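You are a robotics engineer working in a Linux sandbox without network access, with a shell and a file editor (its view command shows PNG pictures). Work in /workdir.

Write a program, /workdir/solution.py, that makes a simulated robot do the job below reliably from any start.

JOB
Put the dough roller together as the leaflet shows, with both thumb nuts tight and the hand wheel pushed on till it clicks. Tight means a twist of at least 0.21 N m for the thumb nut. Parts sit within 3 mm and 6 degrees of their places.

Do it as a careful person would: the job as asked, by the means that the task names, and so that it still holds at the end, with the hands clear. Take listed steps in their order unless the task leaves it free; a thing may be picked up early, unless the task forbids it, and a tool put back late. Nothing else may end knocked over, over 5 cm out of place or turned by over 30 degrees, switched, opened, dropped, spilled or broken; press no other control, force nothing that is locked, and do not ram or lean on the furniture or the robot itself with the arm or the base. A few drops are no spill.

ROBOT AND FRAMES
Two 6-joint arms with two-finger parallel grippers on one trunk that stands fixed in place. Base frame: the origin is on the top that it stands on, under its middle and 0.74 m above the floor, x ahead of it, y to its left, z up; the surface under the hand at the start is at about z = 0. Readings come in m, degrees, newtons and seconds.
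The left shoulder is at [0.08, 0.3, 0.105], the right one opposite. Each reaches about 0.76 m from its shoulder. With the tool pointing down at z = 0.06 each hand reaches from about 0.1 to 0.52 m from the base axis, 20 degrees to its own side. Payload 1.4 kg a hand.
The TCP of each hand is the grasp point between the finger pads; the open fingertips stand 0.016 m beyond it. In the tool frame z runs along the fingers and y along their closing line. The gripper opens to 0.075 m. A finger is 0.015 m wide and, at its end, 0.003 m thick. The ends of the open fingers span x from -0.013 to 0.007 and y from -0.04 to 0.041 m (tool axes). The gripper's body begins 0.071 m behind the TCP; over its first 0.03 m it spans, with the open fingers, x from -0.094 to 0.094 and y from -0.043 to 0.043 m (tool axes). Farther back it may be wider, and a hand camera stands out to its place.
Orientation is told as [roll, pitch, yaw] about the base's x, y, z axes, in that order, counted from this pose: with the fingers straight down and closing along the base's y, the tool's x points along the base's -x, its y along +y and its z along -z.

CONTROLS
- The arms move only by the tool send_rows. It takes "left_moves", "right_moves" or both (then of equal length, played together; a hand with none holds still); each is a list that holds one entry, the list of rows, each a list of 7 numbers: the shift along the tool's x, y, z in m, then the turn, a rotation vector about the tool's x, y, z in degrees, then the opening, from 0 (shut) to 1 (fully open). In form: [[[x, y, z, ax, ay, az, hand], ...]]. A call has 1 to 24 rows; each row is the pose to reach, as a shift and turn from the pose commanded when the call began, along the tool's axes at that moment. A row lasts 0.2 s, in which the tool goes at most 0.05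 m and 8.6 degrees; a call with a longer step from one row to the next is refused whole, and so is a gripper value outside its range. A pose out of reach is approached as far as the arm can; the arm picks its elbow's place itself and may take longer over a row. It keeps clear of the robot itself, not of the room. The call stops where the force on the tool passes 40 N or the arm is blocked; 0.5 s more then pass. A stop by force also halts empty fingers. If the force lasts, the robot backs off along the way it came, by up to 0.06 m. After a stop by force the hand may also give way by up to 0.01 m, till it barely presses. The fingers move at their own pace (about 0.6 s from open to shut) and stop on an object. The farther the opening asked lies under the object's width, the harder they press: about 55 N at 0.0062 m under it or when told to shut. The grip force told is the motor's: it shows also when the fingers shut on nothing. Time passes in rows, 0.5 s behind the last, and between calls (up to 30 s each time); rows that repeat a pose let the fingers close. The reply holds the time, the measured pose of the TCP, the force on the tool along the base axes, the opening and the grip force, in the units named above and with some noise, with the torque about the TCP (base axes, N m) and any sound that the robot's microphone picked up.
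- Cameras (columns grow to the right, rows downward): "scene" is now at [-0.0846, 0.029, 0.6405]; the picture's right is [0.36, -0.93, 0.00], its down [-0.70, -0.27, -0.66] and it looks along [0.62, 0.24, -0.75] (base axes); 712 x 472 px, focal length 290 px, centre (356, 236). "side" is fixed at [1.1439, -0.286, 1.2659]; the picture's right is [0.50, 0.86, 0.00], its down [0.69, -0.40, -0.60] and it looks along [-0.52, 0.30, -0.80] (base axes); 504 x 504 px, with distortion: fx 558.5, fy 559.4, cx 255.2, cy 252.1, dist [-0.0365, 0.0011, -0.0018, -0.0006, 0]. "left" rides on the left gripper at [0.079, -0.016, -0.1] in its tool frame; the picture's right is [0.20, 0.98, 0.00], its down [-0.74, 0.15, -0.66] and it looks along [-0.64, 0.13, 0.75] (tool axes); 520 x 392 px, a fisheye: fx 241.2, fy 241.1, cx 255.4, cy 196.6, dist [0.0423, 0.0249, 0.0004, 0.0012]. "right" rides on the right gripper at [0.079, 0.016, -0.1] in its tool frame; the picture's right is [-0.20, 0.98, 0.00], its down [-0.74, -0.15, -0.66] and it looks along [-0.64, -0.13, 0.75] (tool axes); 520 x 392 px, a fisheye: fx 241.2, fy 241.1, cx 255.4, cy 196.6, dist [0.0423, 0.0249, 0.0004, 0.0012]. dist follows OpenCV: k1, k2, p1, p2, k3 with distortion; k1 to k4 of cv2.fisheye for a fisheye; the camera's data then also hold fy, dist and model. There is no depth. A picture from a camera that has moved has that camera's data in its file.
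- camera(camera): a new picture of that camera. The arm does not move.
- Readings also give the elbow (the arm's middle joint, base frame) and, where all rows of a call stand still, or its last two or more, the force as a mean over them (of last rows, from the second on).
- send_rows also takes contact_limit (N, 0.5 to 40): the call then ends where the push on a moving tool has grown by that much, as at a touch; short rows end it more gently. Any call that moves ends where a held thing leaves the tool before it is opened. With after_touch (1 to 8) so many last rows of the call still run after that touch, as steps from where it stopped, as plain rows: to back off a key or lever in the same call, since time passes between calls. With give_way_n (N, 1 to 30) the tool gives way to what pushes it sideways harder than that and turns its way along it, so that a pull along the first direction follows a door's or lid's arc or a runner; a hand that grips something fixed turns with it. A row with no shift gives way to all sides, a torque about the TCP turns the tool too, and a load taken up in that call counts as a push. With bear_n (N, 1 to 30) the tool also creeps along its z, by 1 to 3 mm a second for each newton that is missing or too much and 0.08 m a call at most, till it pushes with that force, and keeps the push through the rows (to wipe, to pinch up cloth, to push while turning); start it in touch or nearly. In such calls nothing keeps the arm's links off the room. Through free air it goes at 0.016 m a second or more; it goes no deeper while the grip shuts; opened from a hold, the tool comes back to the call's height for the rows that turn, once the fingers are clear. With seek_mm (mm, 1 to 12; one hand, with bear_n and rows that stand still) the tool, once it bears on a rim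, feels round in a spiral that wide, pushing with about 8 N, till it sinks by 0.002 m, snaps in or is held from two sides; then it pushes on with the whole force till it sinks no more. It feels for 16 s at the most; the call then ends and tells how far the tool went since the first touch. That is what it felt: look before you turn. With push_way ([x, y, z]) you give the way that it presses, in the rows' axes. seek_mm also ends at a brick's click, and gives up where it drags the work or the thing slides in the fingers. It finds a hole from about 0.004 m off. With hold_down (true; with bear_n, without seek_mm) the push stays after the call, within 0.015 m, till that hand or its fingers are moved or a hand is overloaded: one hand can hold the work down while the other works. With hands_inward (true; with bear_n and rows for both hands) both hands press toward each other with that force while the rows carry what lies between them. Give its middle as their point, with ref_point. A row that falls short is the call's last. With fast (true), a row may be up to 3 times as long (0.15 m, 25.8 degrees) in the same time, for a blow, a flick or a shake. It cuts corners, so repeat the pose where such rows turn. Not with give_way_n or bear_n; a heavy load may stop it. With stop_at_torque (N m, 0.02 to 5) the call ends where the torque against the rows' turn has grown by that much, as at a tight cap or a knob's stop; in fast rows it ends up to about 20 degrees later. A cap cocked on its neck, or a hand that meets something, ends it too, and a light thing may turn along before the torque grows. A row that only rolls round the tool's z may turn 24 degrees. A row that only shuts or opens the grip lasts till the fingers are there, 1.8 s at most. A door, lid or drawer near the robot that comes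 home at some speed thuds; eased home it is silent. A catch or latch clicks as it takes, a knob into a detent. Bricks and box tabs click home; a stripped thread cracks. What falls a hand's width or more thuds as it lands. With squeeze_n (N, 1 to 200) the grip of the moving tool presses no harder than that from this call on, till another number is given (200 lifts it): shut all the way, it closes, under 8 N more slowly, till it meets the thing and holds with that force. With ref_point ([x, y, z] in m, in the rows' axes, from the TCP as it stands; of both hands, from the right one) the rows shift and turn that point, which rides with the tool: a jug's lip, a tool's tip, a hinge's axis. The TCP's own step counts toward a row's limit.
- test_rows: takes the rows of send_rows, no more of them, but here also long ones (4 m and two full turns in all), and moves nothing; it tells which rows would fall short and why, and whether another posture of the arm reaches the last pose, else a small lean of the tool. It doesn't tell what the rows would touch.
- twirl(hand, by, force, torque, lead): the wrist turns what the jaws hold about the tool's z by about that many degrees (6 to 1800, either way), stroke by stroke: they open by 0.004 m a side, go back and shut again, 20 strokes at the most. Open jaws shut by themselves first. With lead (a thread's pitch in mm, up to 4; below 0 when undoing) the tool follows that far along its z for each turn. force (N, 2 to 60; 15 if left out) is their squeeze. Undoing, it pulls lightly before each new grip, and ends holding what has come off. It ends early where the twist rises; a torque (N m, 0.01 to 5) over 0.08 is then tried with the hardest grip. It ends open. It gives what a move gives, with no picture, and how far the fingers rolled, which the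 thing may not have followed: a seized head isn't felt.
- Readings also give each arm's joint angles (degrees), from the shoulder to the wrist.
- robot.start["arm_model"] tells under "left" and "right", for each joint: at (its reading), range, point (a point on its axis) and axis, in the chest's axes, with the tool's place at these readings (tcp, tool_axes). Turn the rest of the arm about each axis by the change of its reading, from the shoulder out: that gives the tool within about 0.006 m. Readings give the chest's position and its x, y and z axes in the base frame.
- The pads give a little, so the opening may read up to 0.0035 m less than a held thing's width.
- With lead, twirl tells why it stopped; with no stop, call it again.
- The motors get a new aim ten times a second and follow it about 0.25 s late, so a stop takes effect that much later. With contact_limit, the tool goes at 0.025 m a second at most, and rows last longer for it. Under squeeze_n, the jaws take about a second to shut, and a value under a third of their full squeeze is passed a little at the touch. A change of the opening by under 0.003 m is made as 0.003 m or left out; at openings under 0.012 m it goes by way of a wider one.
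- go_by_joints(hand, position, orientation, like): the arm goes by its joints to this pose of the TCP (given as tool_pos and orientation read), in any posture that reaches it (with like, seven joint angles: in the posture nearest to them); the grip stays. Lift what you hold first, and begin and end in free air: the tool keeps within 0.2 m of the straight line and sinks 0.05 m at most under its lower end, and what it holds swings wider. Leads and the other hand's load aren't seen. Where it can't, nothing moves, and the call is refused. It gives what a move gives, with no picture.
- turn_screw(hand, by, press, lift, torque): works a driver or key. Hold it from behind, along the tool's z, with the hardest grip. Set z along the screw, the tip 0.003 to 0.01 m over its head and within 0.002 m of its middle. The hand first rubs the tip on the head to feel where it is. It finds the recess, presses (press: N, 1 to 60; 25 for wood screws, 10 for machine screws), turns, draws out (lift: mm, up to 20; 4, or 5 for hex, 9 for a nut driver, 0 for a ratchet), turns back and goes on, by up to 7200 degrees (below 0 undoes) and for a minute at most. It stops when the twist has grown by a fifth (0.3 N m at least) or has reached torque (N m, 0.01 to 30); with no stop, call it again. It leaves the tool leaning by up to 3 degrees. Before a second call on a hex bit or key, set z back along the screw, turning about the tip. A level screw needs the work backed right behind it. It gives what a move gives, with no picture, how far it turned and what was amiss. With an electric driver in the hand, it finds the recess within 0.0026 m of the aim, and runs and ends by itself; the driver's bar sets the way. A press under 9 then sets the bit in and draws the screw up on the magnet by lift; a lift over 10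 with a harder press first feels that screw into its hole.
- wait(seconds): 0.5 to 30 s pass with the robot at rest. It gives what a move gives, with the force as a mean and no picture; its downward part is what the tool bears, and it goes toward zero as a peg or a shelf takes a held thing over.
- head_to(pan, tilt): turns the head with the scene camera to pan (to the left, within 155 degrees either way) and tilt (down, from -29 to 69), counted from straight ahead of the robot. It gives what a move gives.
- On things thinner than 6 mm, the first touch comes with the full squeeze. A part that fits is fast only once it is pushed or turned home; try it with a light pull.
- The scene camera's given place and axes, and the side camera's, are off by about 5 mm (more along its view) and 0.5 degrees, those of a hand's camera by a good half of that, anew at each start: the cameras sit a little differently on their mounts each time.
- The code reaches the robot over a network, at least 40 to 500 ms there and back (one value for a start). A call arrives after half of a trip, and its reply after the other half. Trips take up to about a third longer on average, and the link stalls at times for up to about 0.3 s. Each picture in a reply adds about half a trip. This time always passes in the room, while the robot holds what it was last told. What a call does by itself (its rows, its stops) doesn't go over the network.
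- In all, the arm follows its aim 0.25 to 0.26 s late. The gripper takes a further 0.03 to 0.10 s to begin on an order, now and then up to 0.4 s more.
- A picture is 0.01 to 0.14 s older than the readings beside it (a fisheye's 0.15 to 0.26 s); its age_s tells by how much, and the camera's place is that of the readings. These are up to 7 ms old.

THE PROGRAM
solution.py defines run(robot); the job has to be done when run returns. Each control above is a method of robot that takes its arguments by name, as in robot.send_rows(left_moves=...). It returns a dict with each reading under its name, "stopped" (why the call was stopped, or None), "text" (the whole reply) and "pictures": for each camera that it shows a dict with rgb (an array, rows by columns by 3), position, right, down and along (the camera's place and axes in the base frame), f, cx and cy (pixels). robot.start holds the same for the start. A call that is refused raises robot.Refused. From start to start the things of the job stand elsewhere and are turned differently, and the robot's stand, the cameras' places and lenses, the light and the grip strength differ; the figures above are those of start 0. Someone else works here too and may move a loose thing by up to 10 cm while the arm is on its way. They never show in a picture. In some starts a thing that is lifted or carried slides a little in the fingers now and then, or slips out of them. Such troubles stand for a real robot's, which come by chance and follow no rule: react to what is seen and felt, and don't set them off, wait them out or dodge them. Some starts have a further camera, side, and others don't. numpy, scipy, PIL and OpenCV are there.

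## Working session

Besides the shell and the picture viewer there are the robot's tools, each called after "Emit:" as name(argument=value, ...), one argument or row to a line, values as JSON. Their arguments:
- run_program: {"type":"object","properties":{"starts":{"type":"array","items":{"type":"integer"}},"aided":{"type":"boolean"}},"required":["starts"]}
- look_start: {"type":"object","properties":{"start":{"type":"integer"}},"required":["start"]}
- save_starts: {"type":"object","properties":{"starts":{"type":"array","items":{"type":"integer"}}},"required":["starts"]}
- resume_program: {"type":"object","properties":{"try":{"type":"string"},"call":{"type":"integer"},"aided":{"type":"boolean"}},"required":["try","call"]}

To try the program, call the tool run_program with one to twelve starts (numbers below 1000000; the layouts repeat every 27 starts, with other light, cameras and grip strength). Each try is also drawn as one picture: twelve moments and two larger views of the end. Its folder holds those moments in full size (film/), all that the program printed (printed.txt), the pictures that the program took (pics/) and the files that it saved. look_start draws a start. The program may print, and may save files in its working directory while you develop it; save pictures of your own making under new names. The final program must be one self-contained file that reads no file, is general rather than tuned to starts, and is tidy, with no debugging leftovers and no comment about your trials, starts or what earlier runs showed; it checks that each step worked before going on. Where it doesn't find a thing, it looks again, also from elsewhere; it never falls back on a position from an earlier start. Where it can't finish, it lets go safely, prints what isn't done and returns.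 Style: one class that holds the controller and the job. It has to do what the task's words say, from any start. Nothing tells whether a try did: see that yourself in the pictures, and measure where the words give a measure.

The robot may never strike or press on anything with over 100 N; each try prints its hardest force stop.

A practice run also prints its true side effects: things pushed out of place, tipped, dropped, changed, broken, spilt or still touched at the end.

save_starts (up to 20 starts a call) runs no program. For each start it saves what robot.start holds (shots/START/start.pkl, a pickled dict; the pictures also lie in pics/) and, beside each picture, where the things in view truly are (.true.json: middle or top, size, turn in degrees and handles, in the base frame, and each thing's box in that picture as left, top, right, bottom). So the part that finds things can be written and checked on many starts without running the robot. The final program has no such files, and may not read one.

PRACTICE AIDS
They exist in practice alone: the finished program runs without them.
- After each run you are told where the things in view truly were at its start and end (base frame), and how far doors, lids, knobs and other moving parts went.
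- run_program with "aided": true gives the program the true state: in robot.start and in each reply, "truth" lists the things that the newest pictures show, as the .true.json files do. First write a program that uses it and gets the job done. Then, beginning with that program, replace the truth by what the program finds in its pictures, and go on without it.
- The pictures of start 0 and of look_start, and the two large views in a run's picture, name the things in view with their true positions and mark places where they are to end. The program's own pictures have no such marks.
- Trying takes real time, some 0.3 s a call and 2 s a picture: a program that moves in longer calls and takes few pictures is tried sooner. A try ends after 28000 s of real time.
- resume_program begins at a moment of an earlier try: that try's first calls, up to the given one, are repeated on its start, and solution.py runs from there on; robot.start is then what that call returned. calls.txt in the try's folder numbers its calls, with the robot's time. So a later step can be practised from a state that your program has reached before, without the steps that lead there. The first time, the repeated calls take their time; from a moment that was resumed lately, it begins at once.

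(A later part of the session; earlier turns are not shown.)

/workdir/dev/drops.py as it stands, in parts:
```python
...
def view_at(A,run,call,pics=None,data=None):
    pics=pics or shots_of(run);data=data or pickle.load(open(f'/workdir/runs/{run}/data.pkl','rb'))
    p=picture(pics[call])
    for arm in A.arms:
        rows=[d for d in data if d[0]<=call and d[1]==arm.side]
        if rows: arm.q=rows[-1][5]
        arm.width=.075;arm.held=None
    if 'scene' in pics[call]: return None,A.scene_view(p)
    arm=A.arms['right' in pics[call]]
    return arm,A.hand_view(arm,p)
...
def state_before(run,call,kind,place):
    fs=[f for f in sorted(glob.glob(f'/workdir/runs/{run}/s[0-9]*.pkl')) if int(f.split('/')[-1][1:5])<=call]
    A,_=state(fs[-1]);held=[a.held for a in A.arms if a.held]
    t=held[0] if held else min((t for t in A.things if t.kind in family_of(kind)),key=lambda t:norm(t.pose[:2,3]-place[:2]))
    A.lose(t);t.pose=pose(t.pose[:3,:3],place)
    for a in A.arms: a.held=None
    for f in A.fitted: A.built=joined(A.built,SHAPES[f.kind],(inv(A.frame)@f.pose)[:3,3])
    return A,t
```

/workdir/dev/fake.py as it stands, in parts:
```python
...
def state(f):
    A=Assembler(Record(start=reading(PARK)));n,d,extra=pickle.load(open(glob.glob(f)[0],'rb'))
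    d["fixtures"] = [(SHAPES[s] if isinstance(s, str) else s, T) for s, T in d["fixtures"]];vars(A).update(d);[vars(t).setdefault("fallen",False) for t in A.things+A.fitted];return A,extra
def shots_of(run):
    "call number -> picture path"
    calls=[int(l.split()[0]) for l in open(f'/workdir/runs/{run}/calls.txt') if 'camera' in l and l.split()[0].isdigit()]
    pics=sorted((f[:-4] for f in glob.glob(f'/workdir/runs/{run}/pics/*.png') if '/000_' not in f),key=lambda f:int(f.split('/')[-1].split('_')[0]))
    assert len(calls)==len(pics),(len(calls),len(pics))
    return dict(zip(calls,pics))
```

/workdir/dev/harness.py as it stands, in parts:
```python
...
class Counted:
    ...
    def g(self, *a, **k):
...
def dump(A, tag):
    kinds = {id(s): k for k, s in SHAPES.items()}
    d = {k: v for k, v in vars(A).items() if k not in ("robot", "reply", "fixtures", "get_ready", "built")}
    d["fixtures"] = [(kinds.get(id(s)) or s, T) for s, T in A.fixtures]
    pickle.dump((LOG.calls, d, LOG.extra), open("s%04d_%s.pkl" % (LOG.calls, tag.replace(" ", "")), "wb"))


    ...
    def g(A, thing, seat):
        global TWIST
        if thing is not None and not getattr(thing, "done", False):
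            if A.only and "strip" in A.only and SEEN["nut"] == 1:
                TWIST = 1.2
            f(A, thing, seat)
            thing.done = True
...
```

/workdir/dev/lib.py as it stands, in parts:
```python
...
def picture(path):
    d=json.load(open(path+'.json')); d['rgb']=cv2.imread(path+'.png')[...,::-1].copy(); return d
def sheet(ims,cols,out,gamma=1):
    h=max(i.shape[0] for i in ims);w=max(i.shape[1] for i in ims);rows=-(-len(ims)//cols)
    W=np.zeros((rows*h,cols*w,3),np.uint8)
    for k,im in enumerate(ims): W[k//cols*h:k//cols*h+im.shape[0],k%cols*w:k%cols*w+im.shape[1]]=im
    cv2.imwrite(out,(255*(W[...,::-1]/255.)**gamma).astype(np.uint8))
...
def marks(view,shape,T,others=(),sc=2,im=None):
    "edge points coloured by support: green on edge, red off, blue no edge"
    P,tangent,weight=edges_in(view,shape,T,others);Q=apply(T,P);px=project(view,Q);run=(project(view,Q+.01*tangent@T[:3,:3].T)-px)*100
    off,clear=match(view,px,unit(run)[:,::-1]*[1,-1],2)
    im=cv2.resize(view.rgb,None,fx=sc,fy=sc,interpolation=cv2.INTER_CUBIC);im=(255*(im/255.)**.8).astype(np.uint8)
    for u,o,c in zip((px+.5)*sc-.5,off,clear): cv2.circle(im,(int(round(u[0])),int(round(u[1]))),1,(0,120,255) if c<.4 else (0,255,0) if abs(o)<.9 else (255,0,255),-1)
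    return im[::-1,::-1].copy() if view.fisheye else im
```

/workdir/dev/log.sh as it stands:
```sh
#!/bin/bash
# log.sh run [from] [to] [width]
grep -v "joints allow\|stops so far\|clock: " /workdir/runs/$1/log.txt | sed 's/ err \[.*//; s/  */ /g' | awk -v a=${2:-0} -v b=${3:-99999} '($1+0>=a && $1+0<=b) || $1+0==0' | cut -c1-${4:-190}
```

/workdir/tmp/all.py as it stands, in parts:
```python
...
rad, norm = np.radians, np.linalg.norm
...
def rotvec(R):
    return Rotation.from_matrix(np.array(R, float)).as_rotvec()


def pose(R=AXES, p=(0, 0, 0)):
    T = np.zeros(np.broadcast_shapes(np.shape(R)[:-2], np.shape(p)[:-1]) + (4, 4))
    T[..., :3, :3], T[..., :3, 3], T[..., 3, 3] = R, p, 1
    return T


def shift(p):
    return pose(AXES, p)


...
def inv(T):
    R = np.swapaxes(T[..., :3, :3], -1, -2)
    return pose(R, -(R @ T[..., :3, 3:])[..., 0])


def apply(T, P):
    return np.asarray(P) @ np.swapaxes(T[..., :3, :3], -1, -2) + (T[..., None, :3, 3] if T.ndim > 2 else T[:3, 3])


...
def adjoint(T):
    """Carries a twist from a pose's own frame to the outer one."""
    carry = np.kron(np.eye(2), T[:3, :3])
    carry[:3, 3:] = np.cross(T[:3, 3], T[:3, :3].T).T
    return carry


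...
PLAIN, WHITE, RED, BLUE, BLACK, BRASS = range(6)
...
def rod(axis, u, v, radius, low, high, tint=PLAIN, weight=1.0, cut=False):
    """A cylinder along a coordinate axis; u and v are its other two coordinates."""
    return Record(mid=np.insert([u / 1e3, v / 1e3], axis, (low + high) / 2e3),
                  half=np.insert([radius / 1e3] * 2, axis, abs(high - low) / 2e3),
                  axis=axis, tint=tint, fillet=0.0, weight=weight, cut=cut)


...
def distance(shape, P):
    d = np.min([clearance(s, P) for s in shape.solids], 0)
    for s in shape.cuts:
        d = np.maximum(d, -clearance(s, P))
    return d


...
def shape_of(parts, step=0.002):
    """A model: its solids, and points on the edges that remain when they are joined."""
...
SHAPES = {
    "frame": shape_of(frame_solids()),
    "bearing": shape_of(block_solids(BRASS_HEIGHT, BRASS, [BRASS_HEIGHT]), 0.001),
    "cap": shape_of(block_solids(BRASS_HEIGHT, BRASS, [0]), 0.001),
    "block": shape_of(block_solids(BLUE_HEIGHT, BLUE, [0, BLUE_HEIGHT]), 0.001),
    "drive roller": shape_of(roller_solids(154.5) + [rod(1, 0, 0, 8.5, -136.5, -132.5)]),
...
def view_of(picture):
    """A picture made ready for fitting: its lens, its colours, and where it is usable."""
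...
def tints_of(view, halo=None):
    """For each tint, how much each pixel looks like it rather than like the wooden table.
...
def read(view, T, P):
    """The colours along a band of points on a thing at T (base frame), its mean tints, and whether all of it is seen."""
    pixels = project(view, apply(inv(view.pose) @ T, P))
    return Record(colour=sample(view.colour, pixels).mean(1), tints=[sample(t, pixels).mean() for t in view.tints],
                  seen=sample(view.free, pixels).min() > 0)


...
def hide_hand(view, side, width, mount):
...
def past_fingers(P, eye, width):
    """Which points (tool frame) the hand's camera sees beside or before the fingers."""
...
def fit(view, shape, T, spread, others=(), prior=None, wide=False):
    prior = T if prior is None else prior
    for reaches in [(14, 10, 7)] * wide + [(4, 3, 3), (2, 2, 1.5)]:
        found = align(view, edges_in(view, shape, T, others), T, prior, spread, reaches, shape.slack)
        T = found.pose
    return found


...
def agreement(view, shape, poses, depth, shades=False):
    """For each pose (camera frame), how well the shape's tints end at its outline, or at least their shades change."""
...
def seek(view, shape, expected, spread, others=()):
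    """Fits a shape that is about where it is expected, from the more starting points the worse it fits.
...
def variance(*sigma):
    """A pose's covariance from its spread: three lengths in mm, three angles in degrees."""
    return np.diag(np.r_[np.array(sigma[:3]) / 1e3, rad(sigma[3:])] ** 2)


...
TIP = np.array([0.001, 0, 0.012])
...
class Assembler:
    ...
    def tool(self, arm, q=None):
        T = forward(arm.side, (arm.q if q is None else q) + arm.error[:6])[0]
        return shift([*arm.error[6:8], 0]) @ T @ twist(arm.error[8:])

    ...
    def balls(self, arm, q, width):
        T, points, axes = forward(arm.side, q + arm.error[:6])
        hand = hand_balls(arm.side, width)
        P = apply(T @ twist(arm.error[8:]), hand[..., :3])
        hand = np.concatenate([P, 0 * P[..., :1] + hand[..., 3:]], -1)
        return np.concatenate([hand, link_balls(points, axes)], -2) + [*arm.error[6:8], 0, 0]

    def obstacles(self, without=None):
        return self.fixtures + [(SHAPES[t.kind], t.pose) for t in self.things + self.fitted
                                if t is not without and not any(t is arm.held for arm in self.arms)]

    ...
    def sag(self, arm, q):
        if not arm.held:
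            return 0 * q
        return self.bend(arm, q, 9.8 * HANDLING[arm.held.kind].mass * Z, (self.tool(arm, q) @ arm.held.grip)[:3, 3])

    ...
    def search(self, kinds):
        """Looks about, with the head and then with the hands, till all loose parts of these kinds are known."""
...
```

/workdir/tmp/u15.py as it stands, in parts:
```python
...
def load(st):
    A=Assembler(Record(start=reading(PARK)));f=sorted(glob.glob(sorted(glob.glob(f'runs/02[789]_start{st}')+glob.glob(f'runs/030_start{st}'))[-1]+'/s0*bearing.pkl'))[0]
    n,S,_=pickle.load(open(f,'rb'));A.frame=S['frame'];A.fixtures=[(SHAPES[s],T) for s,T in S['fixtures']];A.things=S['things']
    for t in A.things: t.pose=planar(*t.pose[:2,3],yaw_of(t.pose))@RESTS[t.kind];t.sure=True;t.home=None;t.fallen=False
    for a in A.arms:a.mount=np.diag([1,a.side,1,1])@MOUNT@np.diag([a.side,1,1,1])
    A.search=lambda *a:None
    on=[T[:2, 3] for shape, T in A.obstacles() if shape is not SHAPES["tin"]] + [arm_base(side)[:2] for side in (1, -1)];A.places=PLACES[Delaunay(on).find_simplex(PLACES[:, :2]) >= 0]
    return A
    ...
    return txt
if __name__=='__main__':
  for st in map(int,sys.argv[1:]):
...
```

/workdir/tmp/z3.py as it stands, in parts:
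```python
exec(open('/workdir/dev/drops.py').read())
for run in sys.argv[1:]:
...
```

View /workdir/tmp/m.png

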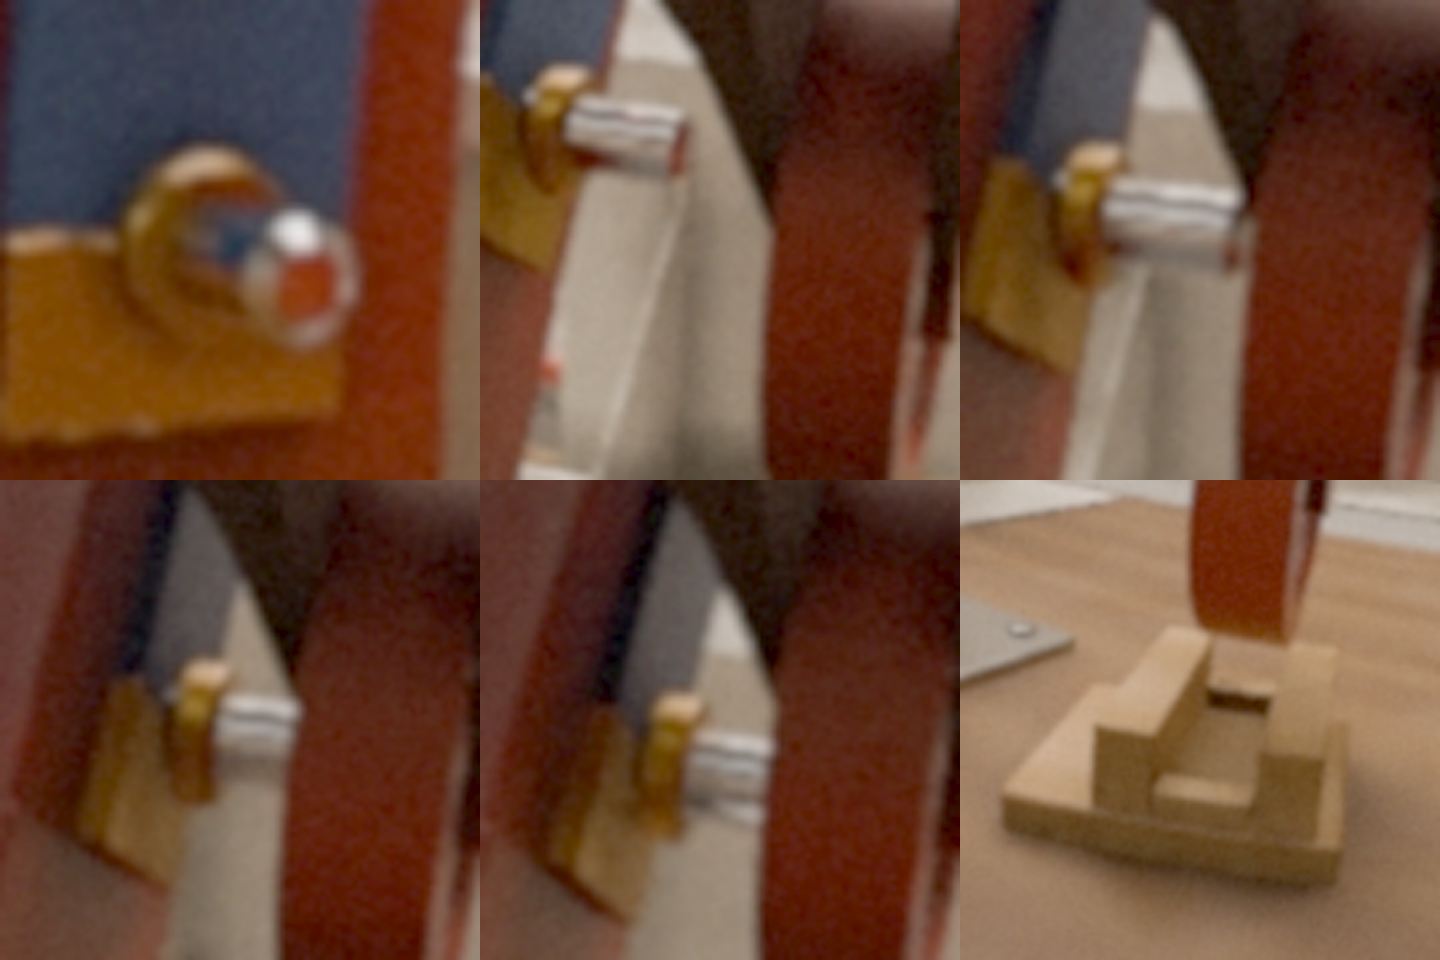

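```bash
cd /workdir && cat > tmp/z5.py <<'E'
exec(open('/workdir/dev/drops.py').read())
np.set_printoptions(precision=1)
names={id(s):k for k,s in SHAPES.items()}
def err_at(run,call,name):
    e=None
    for l in open(f'runs/{run}/log.txt'):
        if int(l.split()[0])>call: break
        if f'sight {name}' in l: e=np.array(re.sub(r'[\[\]]',' ',l.split(' err ')[1]).split(),float)
    return np.r_[rad(e[:6]),e[6:11]/1e3,rad(e[11:])]
def at(run,call):
    fs=[f for f in sorted(glob.glob(f'/workdir/runs/{run}/s[0-9]*.pkl')) if int(f.split('/')[-1][1:5])<=call]
    A,x=state(fs[-1]);D=[d for d in pickle.load(open(f'runs/{run}/data.pkl','rb')) if d[0]<=call];d=D[-1];arm=A.arms[d[1]<0]
    arm.q=d[5];arm.aim=d[6];arm.error=err_at(run,call,arm.name)
    if arm.held and d[3] is not None: arm.held.grip=d[3]
    return A,arm,d,x
if __name__=='__main__':
 for a in sys.argv[1:]:
    run,call=a.split(':');call=int(call);A,arm,d,x=at(run,call);B=A.balls(arm,arm.q,.016)
    r={}
    for s,T in A.obstacles():
        dd=distance(s,apply(inv(T),B[:,:3]))-B[:,3]
        if dd.min()<.02: r[names[id(s)]+'#%d'%dd.argmin()]=round(dd.min()*1e3)
    T=inv(A.frame)@A.tool(arm);W=T@arm.held.grip
    print(a,arm.name,'q',np.degrees(arm.q).round(),'lag',np.degrees(arm.aim-arm.q-A.sag(arm,arm.q)),'F',d[7],d[8],'\n    tcp',T[:3,3]*1e3,'z',T[:3,2].round(2)*10,'wheel',W[:3,3]*1e3,'tip in wheel',apply(inv(arm.held.grip),TIP)*1e3,r)
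E
python3 tmp/z5.py 037_start104:706 037_start104:726 037_start104:741 037_start106:853 037_start106:867 037_start106:930 033_start77:791 033_start77:812 037_start115:726 037_start91:721 037_start98:768 037_start100:1099 033_start65:790 033_start76:846 033_start64:1063
```

```text
037_start104:706 left q [-55.  -0. 146. -27.  41. -16.] lag [ 0.5 -0.1  0.6 -0.3  2.5  0.7] F [0.8, -3.8, -0.8] [-0.01, 0.17, -0.14] 
    tcp [ -48.8 -157.9   72.1] z [ 9.4 -0.7 -3.2] wheel [  -2.8 -158.7   70.5] tip in wheel [-34.1  -1.6   8.5] {'bridge#167': 20}
037_start104:726 left q [-55.  -1. 146. -26.  42. -16.] lag [ 0.8  0.6  0.5 -0.2  2.1  0.5] F [-0.8, -3.0, -1.3] [-0.08, 0.18, -0.11] 
    tcp [ -50.2 -158.6   76.3] z [ 9.5 -0.7 -3.2] wheel [  -2.8 -158.8   74.7] tip in wheel [-35.3  -2.2   9.4] {}
037_start104:741 left q [-55.  -0. 146. -26.  42. -16.] lag [ 0.6  0.2  0.8 -0.1  2.1  0.3] F [0.6, -2.7, -2.4] [-0.02, 0.04, -0.1] 
    tcp [ -48.4 -158.6   75.9] z [ 9.5 -0.7 -3.2] wheel [  -1.1 -158.7   74.2] tip in wheel [-35.1  -2.1   9.5] {'bridge#167': 19}
037_start106:853 right q [ 59.  10. 125.   9. -54.  47.] lag [ 0.7  0.4 -1.2 -1.4  0.5  0.3] F [1.1, -3.6, -2.0] [-0.16, 0.11, 0.01] 
    tcp [ -27.8 -158.2   62.5] z [ 9.  -0.  -4.4] wheel [   1.6 -155.4   67.2] tip in wheel [-21.7  -2.9  -3.8] {'frame#179': 4, 'bearing#115': 17, 'drive roller#95': 7, 'block#167': 12, 'cap#179': 11, 'bridge#179': -1, 'plate#63': 19}
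037_start106:867 right q [ 59.  10. 124.  10. -55.  47.] lag [ 0.8  0.2 -0.5 -2.4  1.1 -0.1] F [-0.1, -0.5, -1.0] [-0.05, 0.11, -0.11] 
    tcp [ -28.4 -158.    65. ] z [ 9.  -0.1 -4.4] wheel [   2.8 -155.7   69.8] tip in wheel [-23.3  -2.6  -3.2] {'frame#179': 3, 'bearing#105': 17, 'drive roller#83': 7, 'block#155': 12, 'cap#167': 12, 'bridge#179': -2, 'plate#63': 19}
037_start106:930 right q [ 35.  14.  93.  54.  11. -41.] lag [ 0.7  0.8 -0.6 -2.4  1.6  0.2] F [-1.8, -3.1, -0.4] [-0.07, 0.04, 0.04] 
    tcp [   0.9 -187.5  110.5] z [ 1.5  3.8 -9.1] wheel [  -0.2 -157.8   69. ] tip in wheel [ -1.6 -27.2  29.3] {'bridge#167': 20, 'nut#178': 13}
033_start77:791 left q [-55.  -1. 145. -24.  42. -19.] lag [ 0.7 -0.1  0.2  1.3  2.9  0.2] F [-0.6, -3.1, -1.6] [-0.03, 0.11, -0.13] 
    tcp [ -52.3 -159.    71.8] z [ 9.4 -0.6 -3.4] wheel [  -2.8 -160.4   71. ] tip in wheel [-37.8  -1.5   9. ] {}
033_start77:812 left q [-55.  -1. 145. -23.  42. -20.] lag [ 0.8 -0.   0.3  0.5  3.   0.6] F [0.3, -0.7, -1.2] [-0.01, 0.18, -0.16] 
    tcp [ -53.5 -158.8   71. ] z [ 9.3 -0.6 -3.5] wheel [  -4.  -160.1   70.1] tip in wheel [-37.9  -1.4   8.8] {}
037_start115:726 right q [ 58.  10. 128.  -8. -59.  38.] lag [ 0.2  0.2 -0.9 -0.4  0.5  0.2] F [-0.9, -2.7, -1.5] [0.09, 0.14, 0.01] 
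    tcp [ -39.2 -146.6   70.4] z [ 9.4 -0.2 -3.5] wheel [  -0.4 -147.1   70. ] tip in wheel [-27.8   0.2   5.2] {'frame#155': 5, 'bearing#83': 7, 'drive roller#83': 14, 'block#83': 7, 'bridge#167': 8, 'plate#63': 15}
037_start91:721 right q [ 58.  13. 127. -15. -52.  32.] lag [ 0.1 -0.1 -0.6 -0.   0.5  0.1] F [0.0, -1.9, -2.2] [0.07, 0.11, 0.07] 
    tcp [ -43.7 -147.1   67.7] z [ 9.4 -0.3 -3.4] wheel [   0.1 -147.8   69.4] tip in wheel [-33.2   0.    5. ] {'frame#143': 9, 'bearing#83': 10, 'drive roller#83': 18, 'block#83': 10, 'bridge#179': 13, 'plate#63': 17}
037_start98:768 right q [ 56.   2. 137.  -6. -55.  44.] lag [-0.1 -0.3  0.1 -0.5 -0.  -0.6] F [0.0, -2.1, -1.6] [0.02, 0.13, 0.0] 
    tcp [ -41.2 -150.3   69.1] z [ 9.3 -0.  -3.5] wheel [  -0.5 -150.4   70.2] tip in wheel [-30.2   0.    4. ] {'frame#155': 10, 'bearing#83': 12, 'drive roller#83': 16, 'block#83': 11, 'bridge#179': 10}
037_start100:1099 left q [-57. -11. 159. -35.  15.  -1.] lag [ 0.2 -0.2 -0.3 -0.1 -0.2  0.1] F [-1.5, -0.3, -2.9] [0.03, 0.03, 0.04] 
    tcp [ -39.9 -149.2   67.7] z [ 9.4  0.1 -3.4] wheel [  -2.2 -149.5   67.8] tip in wheel [-26.9   0.5   4.2] {'frame#155': 9, 'bearing#83': 10, 'drive roller#83': 15, 'block#83': 10, 'bridge#179': 12, 'plate#63': 19}
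033_start65:790 left q [-57.   2. 138.  -3.  65. -47.] lag [ 0.3 -0.  -0.5 -0.5 -0.4  0.9] F [-0.9, 2.3, -2.7] [-0.09, 0.02, 0.0] 
    tcp [ -38.9 -148.6   70.3] z [ 9.5  0.5 -3.1] wheel [  -0.7 -147.9   69.8] tip in wheel [-26.9   0.1   5.5] {'frame#155': 9, 'bearing#83': 9, 'drive roller#83': 14, 'block#83': 7, 'bridge#167': 12}
033_start76:846 right q [ 63.  10. 130.  -8. -59.  34.] lag [ 0.2  0.4 -0.4 -1.1  2.1 -0.2] F [-3.3, -3.1, -0.6] [0.23, -0.02, -0.18] 
    tcp [ -36.3 -152.3   68.8] z [ 9.4 -0.1 -3.4] wheel [   2.4 -155.    70.4] tip in wheel [-28.4   1.3   3.9] {'frame#167': 6, 'bearing#83': 12, 'drive roller#83': 12, 'block#83': 11, 'cap#155': 19, 'bridge#179': 8, 'plate#59': 17}
033_start64:1063 right q [ 59.  10. 131. -13. -51.  23.] lag [ 0.5  0.  -0.5 -1.5  2.8  0.1] F [-0.6, -1.5, -2.6] [-0.1, 0.07, -0.15] 
    tcp [ -45.9 -166.    68.6] z [ 9.3 -0.3 -3.6] wheel [   1.6 -167.1   69.4] tip in wheel [-36.5  -0.7   7.1] {}
```

```bash
cd /workdir && cat > tmp/z6.py <<'E'
__name__='x'
exec(open('/workdir/tmp/z5.py').read())
out=[]
for f in sorted(glob.glob('runs/03[237]_start*/log.txt')):
    run=f.split('/')[1];L=open(f).read().split('===== wheel')
    if len(L)<2: continue
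    L=L[1].split('let_go')[0].splitlines()
    if not any('pick ' in l and re.search(r'z \[ ?0\.[67]\d +0\. ',l) for l in L): continue
    calls=[int(l.split()[0]) for l in L if ' held q' in l];ok=any('let_down True' in l for l in L)
    if not ok: calls=calls[:-1]
    pics=shots_of(run);rows=[]
    for c in calls[:3]+calls[-2:]:
        A,arm,d,x=at(run,c);arm.width=.0158
        rows.append(dict(call=c,pic=pics[c],mount=arm.mount,side=arm.side,tool=inv(A.frame)@A.tool(arm),grip=arm.held.grip,obst=[(names[id(s)],inv(A.frame)@T) for s,T in A.obstacles()]))
    r=rows[-1];W=r['tool']@r['grip'];true=apply(inv(r['tool']),[0,W[1,3],.0695]);nom=rows[0]['grip'][:3,3]
    print(run,arm.name,ok,'nominal',nom[[0,2]]*1e3,'true-nom',(true-nom)[[0,2]]*1e3,'est-true',(r['grip'][:3,3]-true)[[0,2]]*1e3,'y',(r['grip'][1,3]*1e3).round(1))
    out.append((run,ok,true,rows))
pickle.dump(out,open('tmp/wheels.pkl','wb'))
E
python3 tmp/z6.py
```

```text
032_start54 left True nominal [-15.3  39.3] true-nom [-2.1  4.2] est-true [-0.7 -0. ] y 0.3
032_start55 right True nominal [-16.3  35.4] true-nom [-1.7  2.5] est-true [-0.6  0.7] y 0.6
032_start57 right True nominal [-14.5  36.7] true-nom [-0.7  0.9] est-true [-0.5  0.1] y 0.8
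032_start58 right True nominal [-13.   38.1] true-nom [0.  0.1] est-true [-0.7  1. ] y 0.1
032_start59 left True nominal [-11.8  37.4] true-nom [-0.1 -0.1] est-true [-0.3  0.1] y 2.7
032_start61 right True nominal [-14.8  36.1] true-nom [-2.4  2.4] est-true [-0.7  1.1] y 0.4
032_start62 right True nominal [-14.   37.4] true-nom [-0.5 -0.2] est-true [-0.8  0.6] y 0.8
032_start66 left True nominal [-13.4  38.1] true-nom [-0.3  1.5] est-true [-3.4  1.8] y 3.8
032_start67 right True nominal [-15.9  36.8] true-nom [ 0.2 -0.9] est-true [-0.1  0.5] y 0.6
032_start68 left True nominal [-12.3  38.3] true-nom [1.  0.2] est-true [-1.3  0. ] y 2.0
033_start60 right True nominal [-12.   36.8] true-nom [ 0.2 -0.1] est-true [-0.6  0.6] y 1.2
033_start63 right True nominal [-13.7  37.4] true-nom [ 0.6 -1.6] est-true [-0.8  0.6] y 0.8
033_start64 right True nominal [-13.5  38.6] true-nom [-7.6  8.7] est-true [ 0.4 -0.6] y -0.4
033_start65 left True nominal [-11.9  36.7] true-nom [0.5 0.5] est-true [-0.1 -0.7] y -1.2
033_start69 right True nominal [-15.3  36.2] true-nom [ 0.5 -0.3] est-true [-0.6  0.2] y 1.0
033_start70 right True nominal [-14.3  37.8] true-nom [-0.2 -0.9] est-true [-0.   0.7] y -1.2
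033_start71 right True nominal [-15.1  37.2] true-nom [-0.2 -0.4] est-true [-1.3  1.7] y 0.2
033_start72 right True nominal [-14.1  36.5] true-nom [-0.9 -1.3] est-true [-0.5  0.7] y -0.2
033_start74 right True nominal [-17.2  35.7] true-nom [-0.2 -1.8] est-true [-0.7  1.1] y -0.1
033_start75 right True nominal [-15.4  37.1] true-nom [-0.3  1.1] est-true [-1.4  2.3] y -3.8
033_start76 right True nominal [-14.1  36.1] true-nom [ 1.3 -1.5] est-true [-1.   1.2] y -3.6
033_start77 left False nominal [-13.7  38.8] true-nom [-4.5  7.6] est-true [-0.6 -2. ] y 2.0
037_start100 left True nominal [-15.1  37.5] true-nom [-0.1 -0.6] est-true [ 2.3 -1.5] y -0.6
037_start104 left False nominal [-14.3  39. ] true-nom [6.2 9.4] est-true [-5.5 -1.5] y 3.8
037_start106 right False nominal [-14.2  35.6] true-nom [ -3.4 -10.7] est-true [-0.3  1.3] y 1.9
037_start107 right True nominal [-18.1  34.5] true-nom [ 2.6 -0.7] est-true [-1.3  1.2] y -1.7
037_start115 right True nominal [-12.4  37.2] true-nom [-0.3 -0.1] est-true [-0.3 -0.6] y 0.2
037_start134 right True nominal [-18.1  34.1] true-nom [ 0.7 -1.1] est-true [-1.2  0.6] y 0.2
037_start87 right True nominal [-17.6  34.7] true-nom [-2.9  6.1] est-true [-1.1  1.6] y 0.6
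037_start89 right True nominal [-13.1  36.1] true-nom [-0.4 -0.4] est-true [0.2 0.4] y -0.6
037_start91 right True nominal [-15.5  39.1] true-nom [-1.2  1.4] est-true [0.1 0.2] y 0.5
037_start94 right True nominal [-13.9  37.1] true-nom [ 2.5 -4.6] est-true [-1.2  1.2] y -0.5
037_start96 right True nominal [-13.5  38.9] true-nom [-0.8 -0.4] est-true [ 1.1 -0.1] y 0.2
037_start98 right True nominal [-14.9  37.3] true-nom [-0.2  1.1] est-true [-0.5 -0.8] y 0.1
```

```bash
cd /workdir && cat > tmp/z7.py <<'E'
exec(open('/workdir/dev/fake.py').read())
np.set_printoptions(precision=1)
W=pickle.load(open('tmp/wheels.pkl','rb'));ims=[];errs=[]
sig=eval(sys.argv[1]);show=sys.argv[2:]
for run,ok,true,rows in W:
    grip=rows[0]['grip'];txt=''
    for r in rows:
        v=view_of(picture(r['pic']));m=r['mount'];hide_hand(v,r['side'],.0158,m);v.pose=r['tool']@m;v.tints=tints_of(v)
        close=Record(**vars(v)|{"free":v.whole,"sees":lambda P:past_fingers(apply(m,P),m[:3,3],.0158)})
        others=[(SHAPES[k],inv(v.pose)@T) for k,T in r['obst']];carry=adjoint(inv(grip))
        f=seek(close,SHAPES['wheel'],inv(m)@grip,carry@variance(*sig)@carry.T,others)
        if f.quality>.53: grip=m@f.pose
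        e=rows[-1]['tool'][:3,:3]@(grip[:3,3]-true)
        txt+=' %.2f(%4.1f,%4.1f)'%(f.quality,e[0]*1e3,e[2]*1e3)
    if ok: errs.append(e[[0,2]]*1e3)
    print(run.ljust(13),'LR'[r['side']<0],int(ok),txt,'y %.1f'%(grip[1,3]*1e3),np.degrees(rotvec(grip[:3,:3]@rows[0]['grip'][:3,:3].T)))
    if run.split('start')[1] in show: ims.append(marks(close,SHAPES['wheel'],f.pose,others,4)[560:1240,880:1360])
print(np.mean(errs,0),np.std(errs,0),np.abs(errs).max(0))
if ims: sheet(ims,4,'tmp/m.png',.7)
E
python3 tmp/z7.py "(2.5,.3,2.5,.3,4,.3)" 104 77 66 115
```

```text
032_start54   L 1  0.68(-2.0, 0.1) 0.62(-1.7,-0.3) 0.70(-0.8, 0.6) 0.68(-0.3, 0.6) 0.65(-0.4, 0.2) y 0.1 [-0.5 -0.5  0.1]
032_start55   R 1  0.60(-0.2, 0.2) 0.60( 1.5, 1.2) 0.61( 1.1, 0.3) 0.72( 0.6, 0.3) 0.76(-1.1,-1.0) y 0.6 [-0.5  0.4  0.1]
032_start57   R 1  0.61(-0.3, 0.1) 0.66(-0.1, 0.1) 0.65(-0.8,-0.5) 0.73( 0.3, 0.5) 0.71( 0.8, 0.7) y -0.5 [ 0.7 -0.6  0.3]
032_start58   R 1  0.79( 0.1, 0.3) 0.83( 0.3, 0.5) 0.82( 0.1, 0.4) 0.82( 0.5, 0.3) 0.88( 1.2, 0.2) y 0.2 [-0.2 -0.1 -0.1]
032_start59   L 1  0.55(-0.1, 0.4) 0.55(-1.4,-0.6) 0.54(-0.3, 0.4) 0.60(-2.2,-1.4) 0.57(-2.4,-1.2) y -0.4 [-0.2  1.   0.2]
032_start61   R 1  0.69(-0.2,-0.0) 0.77( 0.4, 0.0) 0.81( 1.1, 0.5) 0.88( 1.1, 0.2) 0.87( 1.0, 0.2) y 0.3 [-0.6 -1.  -0.5]
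032_start62   R 1  0.58( 0.6, 0.4) 0.62( 0.9, 0.6) 0.65( 1.1, 0.5) 0.58( 1.1, 0.6) 0.61( 0.9, 0.5) y -0.5 [ 0.6 -0.9  0.5]
032_start66   L 1  0.57(-1.3, 0.6) 0.59(-1.6, 0.3) 0.60(-1.6, 0.4) 0.62(-3.0,-1.0) 0.65(-2.8,-0.3) y -0.0 [-0.4  0.3 -0.3]
032_start67   R 1  0.76(-0.4,-0.7) 0.80( 0.0,-0.0) 0.87( 0.2,-0.1) 0.88( 0.3,-0.1) 0.88( 0.9, 0.4) y 0.5 [-0.8 -0.4 -0.4]
032_start68   L 1  0.66( 0.4, 1.4) 0.65( 1.3, 1.9) 0.63( 1.1, 1.6) 0.66( 0.5, 1.2) 0.70(-0.9, 0.2) y 0.2 [-0.2  1.5 -0.3]
033_start60   R 1  0.56( 0.7, 0.5) 0.60( 0.8, 0.5) 0.61( 0.9, 0.6) 0.60( 0.8, 0.4) 0.61( 1.1, 0.7) y -0.2 [ 0.3 -0.4  0.6]
033_start63   R 1  0.57( 0.7, 0.4) 0.61( 0.9, 0.6) 0.65( 1.0, 0.6) 0.62( 1.0, 0.6) 0.61( 1.0, 0.6) y -0.6 [ 0.5 -0.8  0.5]
033_start64   R 1  0.79(-3.1,-0.1) 0.82(-1.5, 0.1) 0.82(-0.9, 0.1) 0.85(-0.8,-0.1) 0.87(-0.8,-0.1) y -0.4 [ 0.4 -2.7  0.4]
033_start65   L 1  0.50(-0.3, 0.7) 0.47(-0.3, 0.7) 0.45(-0.3, 0.7) 0.49(-0.3, 0.7) 0.49(-0.3, 0.7) y -0.0 [0. 0. 0.]
033_start69   R 1  0.56( 0.7, 0.8) 0.70( 0.4, 0.7) 0.81( 0.5, 0.7) 0.85( 0.2, 0.4) 0.87( 0.5, 0.9) y 0.9 [-1.3 -0.5 -0.6]
033_start70   R 1  0.53(-0.1,-0.5) 0.58( 0.3,-0.3) 0.60( 0.7,-0.2) 0.67( 0.9,-0.1) 0.71( 1.0,-0.0) y -1.0 [ 1.3 -0.8  0.3]
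033_start71   R 1  0.83( 1.0, 0.2) 0.91( 0.9, 0.1) 0.85( 1.3, 0.3) 0.89( 1.6, 0.5) 0.88( 1.6, 0.5) y 0.3 [-0.5 -0.8 -0.2]
033_start72   R 1  0.87( 0.6, 0.1) 0.88( 0.6, 0.1) 0.88( 0.3,-0.3) 0.74( 0.6,-1.3) 0.79( 0.6, 0.1) y -0.2 [ 0.1 -1.3  0.3]
033_start74   R 1  0.90( 1.5, 0.5) 0.82( 1.9, 0.8) 0.88( 1.6, 0.5) 0.83( 1.3, 0.3) 0.82( 1.5, 0.6) y -0.1 [ 0.2 -1.1  0.2]
033_start75   R 1  0.76( 0.4, 0.4) 0.78( 0.9, 0.5) 0.68( 0.6,-0.9) 0.83( 0.8, 0.2) 0.82( 1.3, 0.1) y -0.2 [ 0.  -0.1  0.1]
033_start76   R 1  0.64( 1.7, 1.2) 0.75( 1.3, 1.1) 0.71( 1.4, 1.1) 0.82( 1.3, 0.5) 0.89( 1.7, 0.5) y -0.1 [0.3 0.  0.2]
033_start77   L 0  0.64(-9.5,-2.8) 0.68(-8.7,-1.6) 0.66(-9.3,-2.3) 0.70(-9.7,-2.5) 0.64(-11.2,-4.1) y -0.8 [ 0.2  3.4 -0.4]
037_start100  L 1  0.65(-0.7,-1.8) 0.74(-0.0,-0.0) 0.74( 0.2,-0.0) 0.71(-1.5,-1.6) 0.66(-0.5,-0.3) y -0.1 [-0.2  0.2 -0.2]
037_start104  L 0  0.61(-8.4, 7.8) 0.67(-8.6, 8.2) 0.64(-8.6, 8.2) 0.67(-9.4, 5.6) 0.70(-9.1, 5.6) y -0.5 [ 0.4  2.5 -0.3]
037_start106  R 0  0.66(16.7,-1.3) 0.76(18.7,-1.2) 0.79(19.5,-1.1) 0.77(19.7,-1.3) 0.78(20.2,-1.3) y -0.0 [-0.2 -4.6 -0.3]
037_start107  R 1  0.78( 1.7, 3.0) 0.84( 2.3, 3.4) 0.78( 1.9, 2.9) 0.81( 2.0, 1.0) 0.80( 1.5, 0.7) y -0.3 [0.3 1.2 0.1]
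037_start115  R 1  0.78(-1.0,-0.0) 0.79(-1.2,-0.0) 0.83(-0.9, 0.2) 0.82(-0.6, 0.5) 0.82(-0.5, 0.4) y 0.2 [-0.5 -0.4 -0.3]
037_start134  R 1  0.76( 0.9, 1.0) 0.77( 0.8, 0.9) 0.80( 0.7, 0.8) 0.83( 0.8, 0.8) 0.83( 0.7, 0.7) y 0.2 [-0.5 -0.4  0. ]
037_start87   R 1  0.52(-6.7,-0.6) 0.55(-0.6,-0.1) 0.59( 1.1, 0.3) 0.67(-0.8,-3.1) 0.68(-0.1,-0.3) y 0.7 [-0.6  0.4 -0.1]
037_start89   R 1  0.76( 1.1, 0.3) 0.76( 1.7, 0.7) 0.82( 1.5, 0.3) 0.86( 1.2,-0.3) 0.89( 1.5, 0.6) y -0.7 [ 1.  -1.   0.4]
037_start91   R 1  0.69(-0.5,-0.4) 0.80(-0.4,-0.3) 0.84(-0.2,-0.2) 0.83(-0.1,-0.2) 0.78( 0.0,-0.2) y 0.5 [-0.7 -0.3 -0.3]
037_start94   R 1  0.77( 1.5, 0.4) 0.74( 1.3, 0.6) 0.77( 1.5, 0.6) 0.78( 1.6, 0.7) 0.80( 1.7, 0.8) y -0.5 [ 0.4 -0.1 -0.2]
037_start96   R 1  0.78( 0.3,-0.4) 0.74( 0.8, 0.0) 0.71(-0.8,-1.3) 0.79(-0.5,-1.0) 0.82( 0.6, 0.0) y 0.1 [-0.2 -0.6 -0.2]
037_start98   R 1  0.79(-1.1, 0.4) 0.82(-0.7, 0.8) 0.82(-0.5, 0.8) 0.83(-0.6, 0.8) 0.90(-0.5, 0.8) y 0.1 [-0.2 -0.2 -0.2]
[0.3 0.2] [1.1 0.5] [2.8 1.2]
```

View /workdir/tmp/m.png

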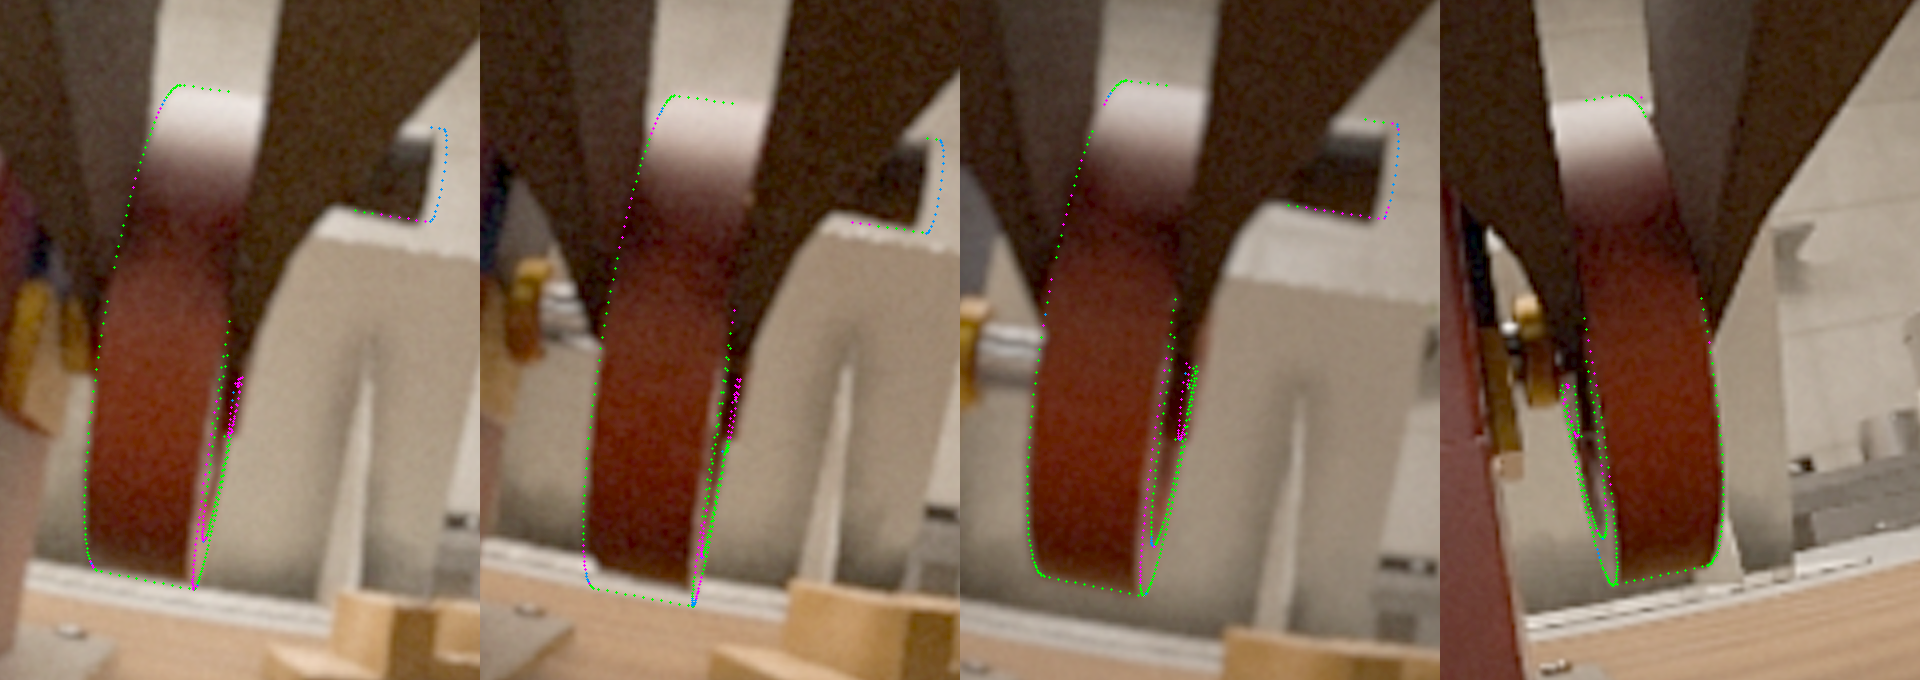

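```bash
cd /workdir && dev/log.sh 037_start106 809 838 150 | grep "held q\|wheel q" | head; cat > tmp/z8.py <<'E'
exec(open('/workdir/dev/fake.py').read())
np.set_printoptions(precision=1)
W=pickle.load(open('tmp/wheels.pkl','rb'))
def prep(r):
    v=view_of(picture(r['pic']));m=r['mount'];hide_hand(v,r['side'],.0158,m);v.pose=r['tool']@m;v.tints=tints_of(v)
    r['close']=Record(**vars(v)|{"free":v.whole,"sees":lambda P:past_fingers(apply(m,P),m[:3,3],.0158)})
    r['others']=[(SHAPES[k],inv(v.pose)@T) for k,T in r['obst']]
def wheel(flank=1,cuts=1,knob=37,R=42,hw=8,kw=.3,hub=9,rec=7,hubr=16):
    s=shape_of([rod(1, 0, 0, R, -hw, hw, RED), rod(1, 0, 0, hubr, -hub, hub, RED,cuts), rod(1, 0, 0, 7.3, -hub, hub, weight=cuts,cut=True),
                       rod(1, 0, 33.5, 8, -knob, -hw, BLACK, kw)] + [rod(1, 0, 0, 33.9, s * rec, s * hw, weight=cuts,cut=True) for s in (-1, 1)], 0.0015)
    s.weight[s.flank!=0]*=flank;return s
if __name__=='__main__':
  ims=[]
  for run,ok,true,rows in W:
    if run.split('start')[1] not in sys.argv[1:]: continue
    r=rows[1];prep(r);m=r['mount'];g=rows[0]['grip'];sh=wheel(4,.3);carry=adjoint(inv(g));res=[]
    for dx,dz in product(range(-15,16,3),repeat=2):
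        f=fit(r['close'],sh,inv(m)@shift([dx/1e3,0,dz/1e3])@g,carry@variance(2.5,.3,2.5,.3,4,.3)@carry.T,r['others'])
        res.append((f.quality,agreement(r['close'],sh,f.pose[None],.002)[0],((r['tool']@m@f.pose)-(r['tool']@g))[[0,2],3]*1e3,f.pose))
    res.sort(key=lambda x:-x[0]);keep=[]
    for x in res:
        if all(norm(x[2]-k[2])>2 for k in keep): keep.append(x)
    print(run,'true',(r['tool'][:3,:3]@(true-g[:3,3]))[[0,2]]*1e3,' '.join('%.2f/%.2f(%.0f,%.0f)'%(q,c,*d) for q,c,d,_ in keep[:7]))
    ims.append(marks(r['close'],sh,keep[0][3],r['others'],4)[560:1240,880:1360])
  sheet(ims,4,'tmp/m.png',.7)
E
python3 tmp/z8.py 104 77 106 87
```

```text
 813 sight right wheel q 0.80 n 133 [-12.31 -0.01 -0.75 -0.35 -0.07 -2.08]
 821 held q 0.63 n 70 [ 2.45 1.66 1.28 -0.12 2.22 1.97]
 823 held q 0.69 n 63 [-2.56 0.44 -2.69 0.13 -2.66 -1. ]
 826 held q 0.64 n 77 [ 1.49 -0.4 -1.2 0.93 0.85 0.47]
 830 held q 0.74 n 111 [-6.37 0.17 -4.1 0.51 -5.95 -0.96]
 835 held q 0.70 n 102 [ 0.5 0.21 -1.71 0.17 -0.41 -0.41]
 838 held q 0.71 n 104 [ 0.21 0.1 -0.86 0.14 -0.27 0.07]
033_start77 true [8.7 1.5] 0.75/0.40(-2,-2) 0.74/0.47(3,0) 0.71/0.48(1,-0) 0.64/0.48(7,3) 0.62/0.41(-7,-4) 0.60/0.35(12,-5) 0.58/0.44(3,-5)
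037_start104 true [ 6.8 -8.9] 0.74/0.39(-1,-0) 0.73/0.40(1,-0) 0.56/0.24(15,-1) 0.55/0.30(4,-7) 0.54/0.22(15,-7) 0.52/0.21(-2,-11) 0.52/0.26(6,-7)
037_start106 true [-9.1  6.4] 0.90/0.20(13,8) 0.89/0.20(11,8) 0.65/0.16(-2,7) 0.59/0.18(2,7) 0.58/0.12(-7,7) 0.55/0.20(11,-2) 0.55/0.19(9,-2)
037_start87 true [6.7 0.6] 0.78/0.34(10,1) 0.77/0.33(7,1) 0.61/0.40(7,-10) 0.61/0.36(16,-6) 0.58/0.27(-2,-5) 0.55/0.27(-9,-9) 0.54/0.39(14,-6)
```

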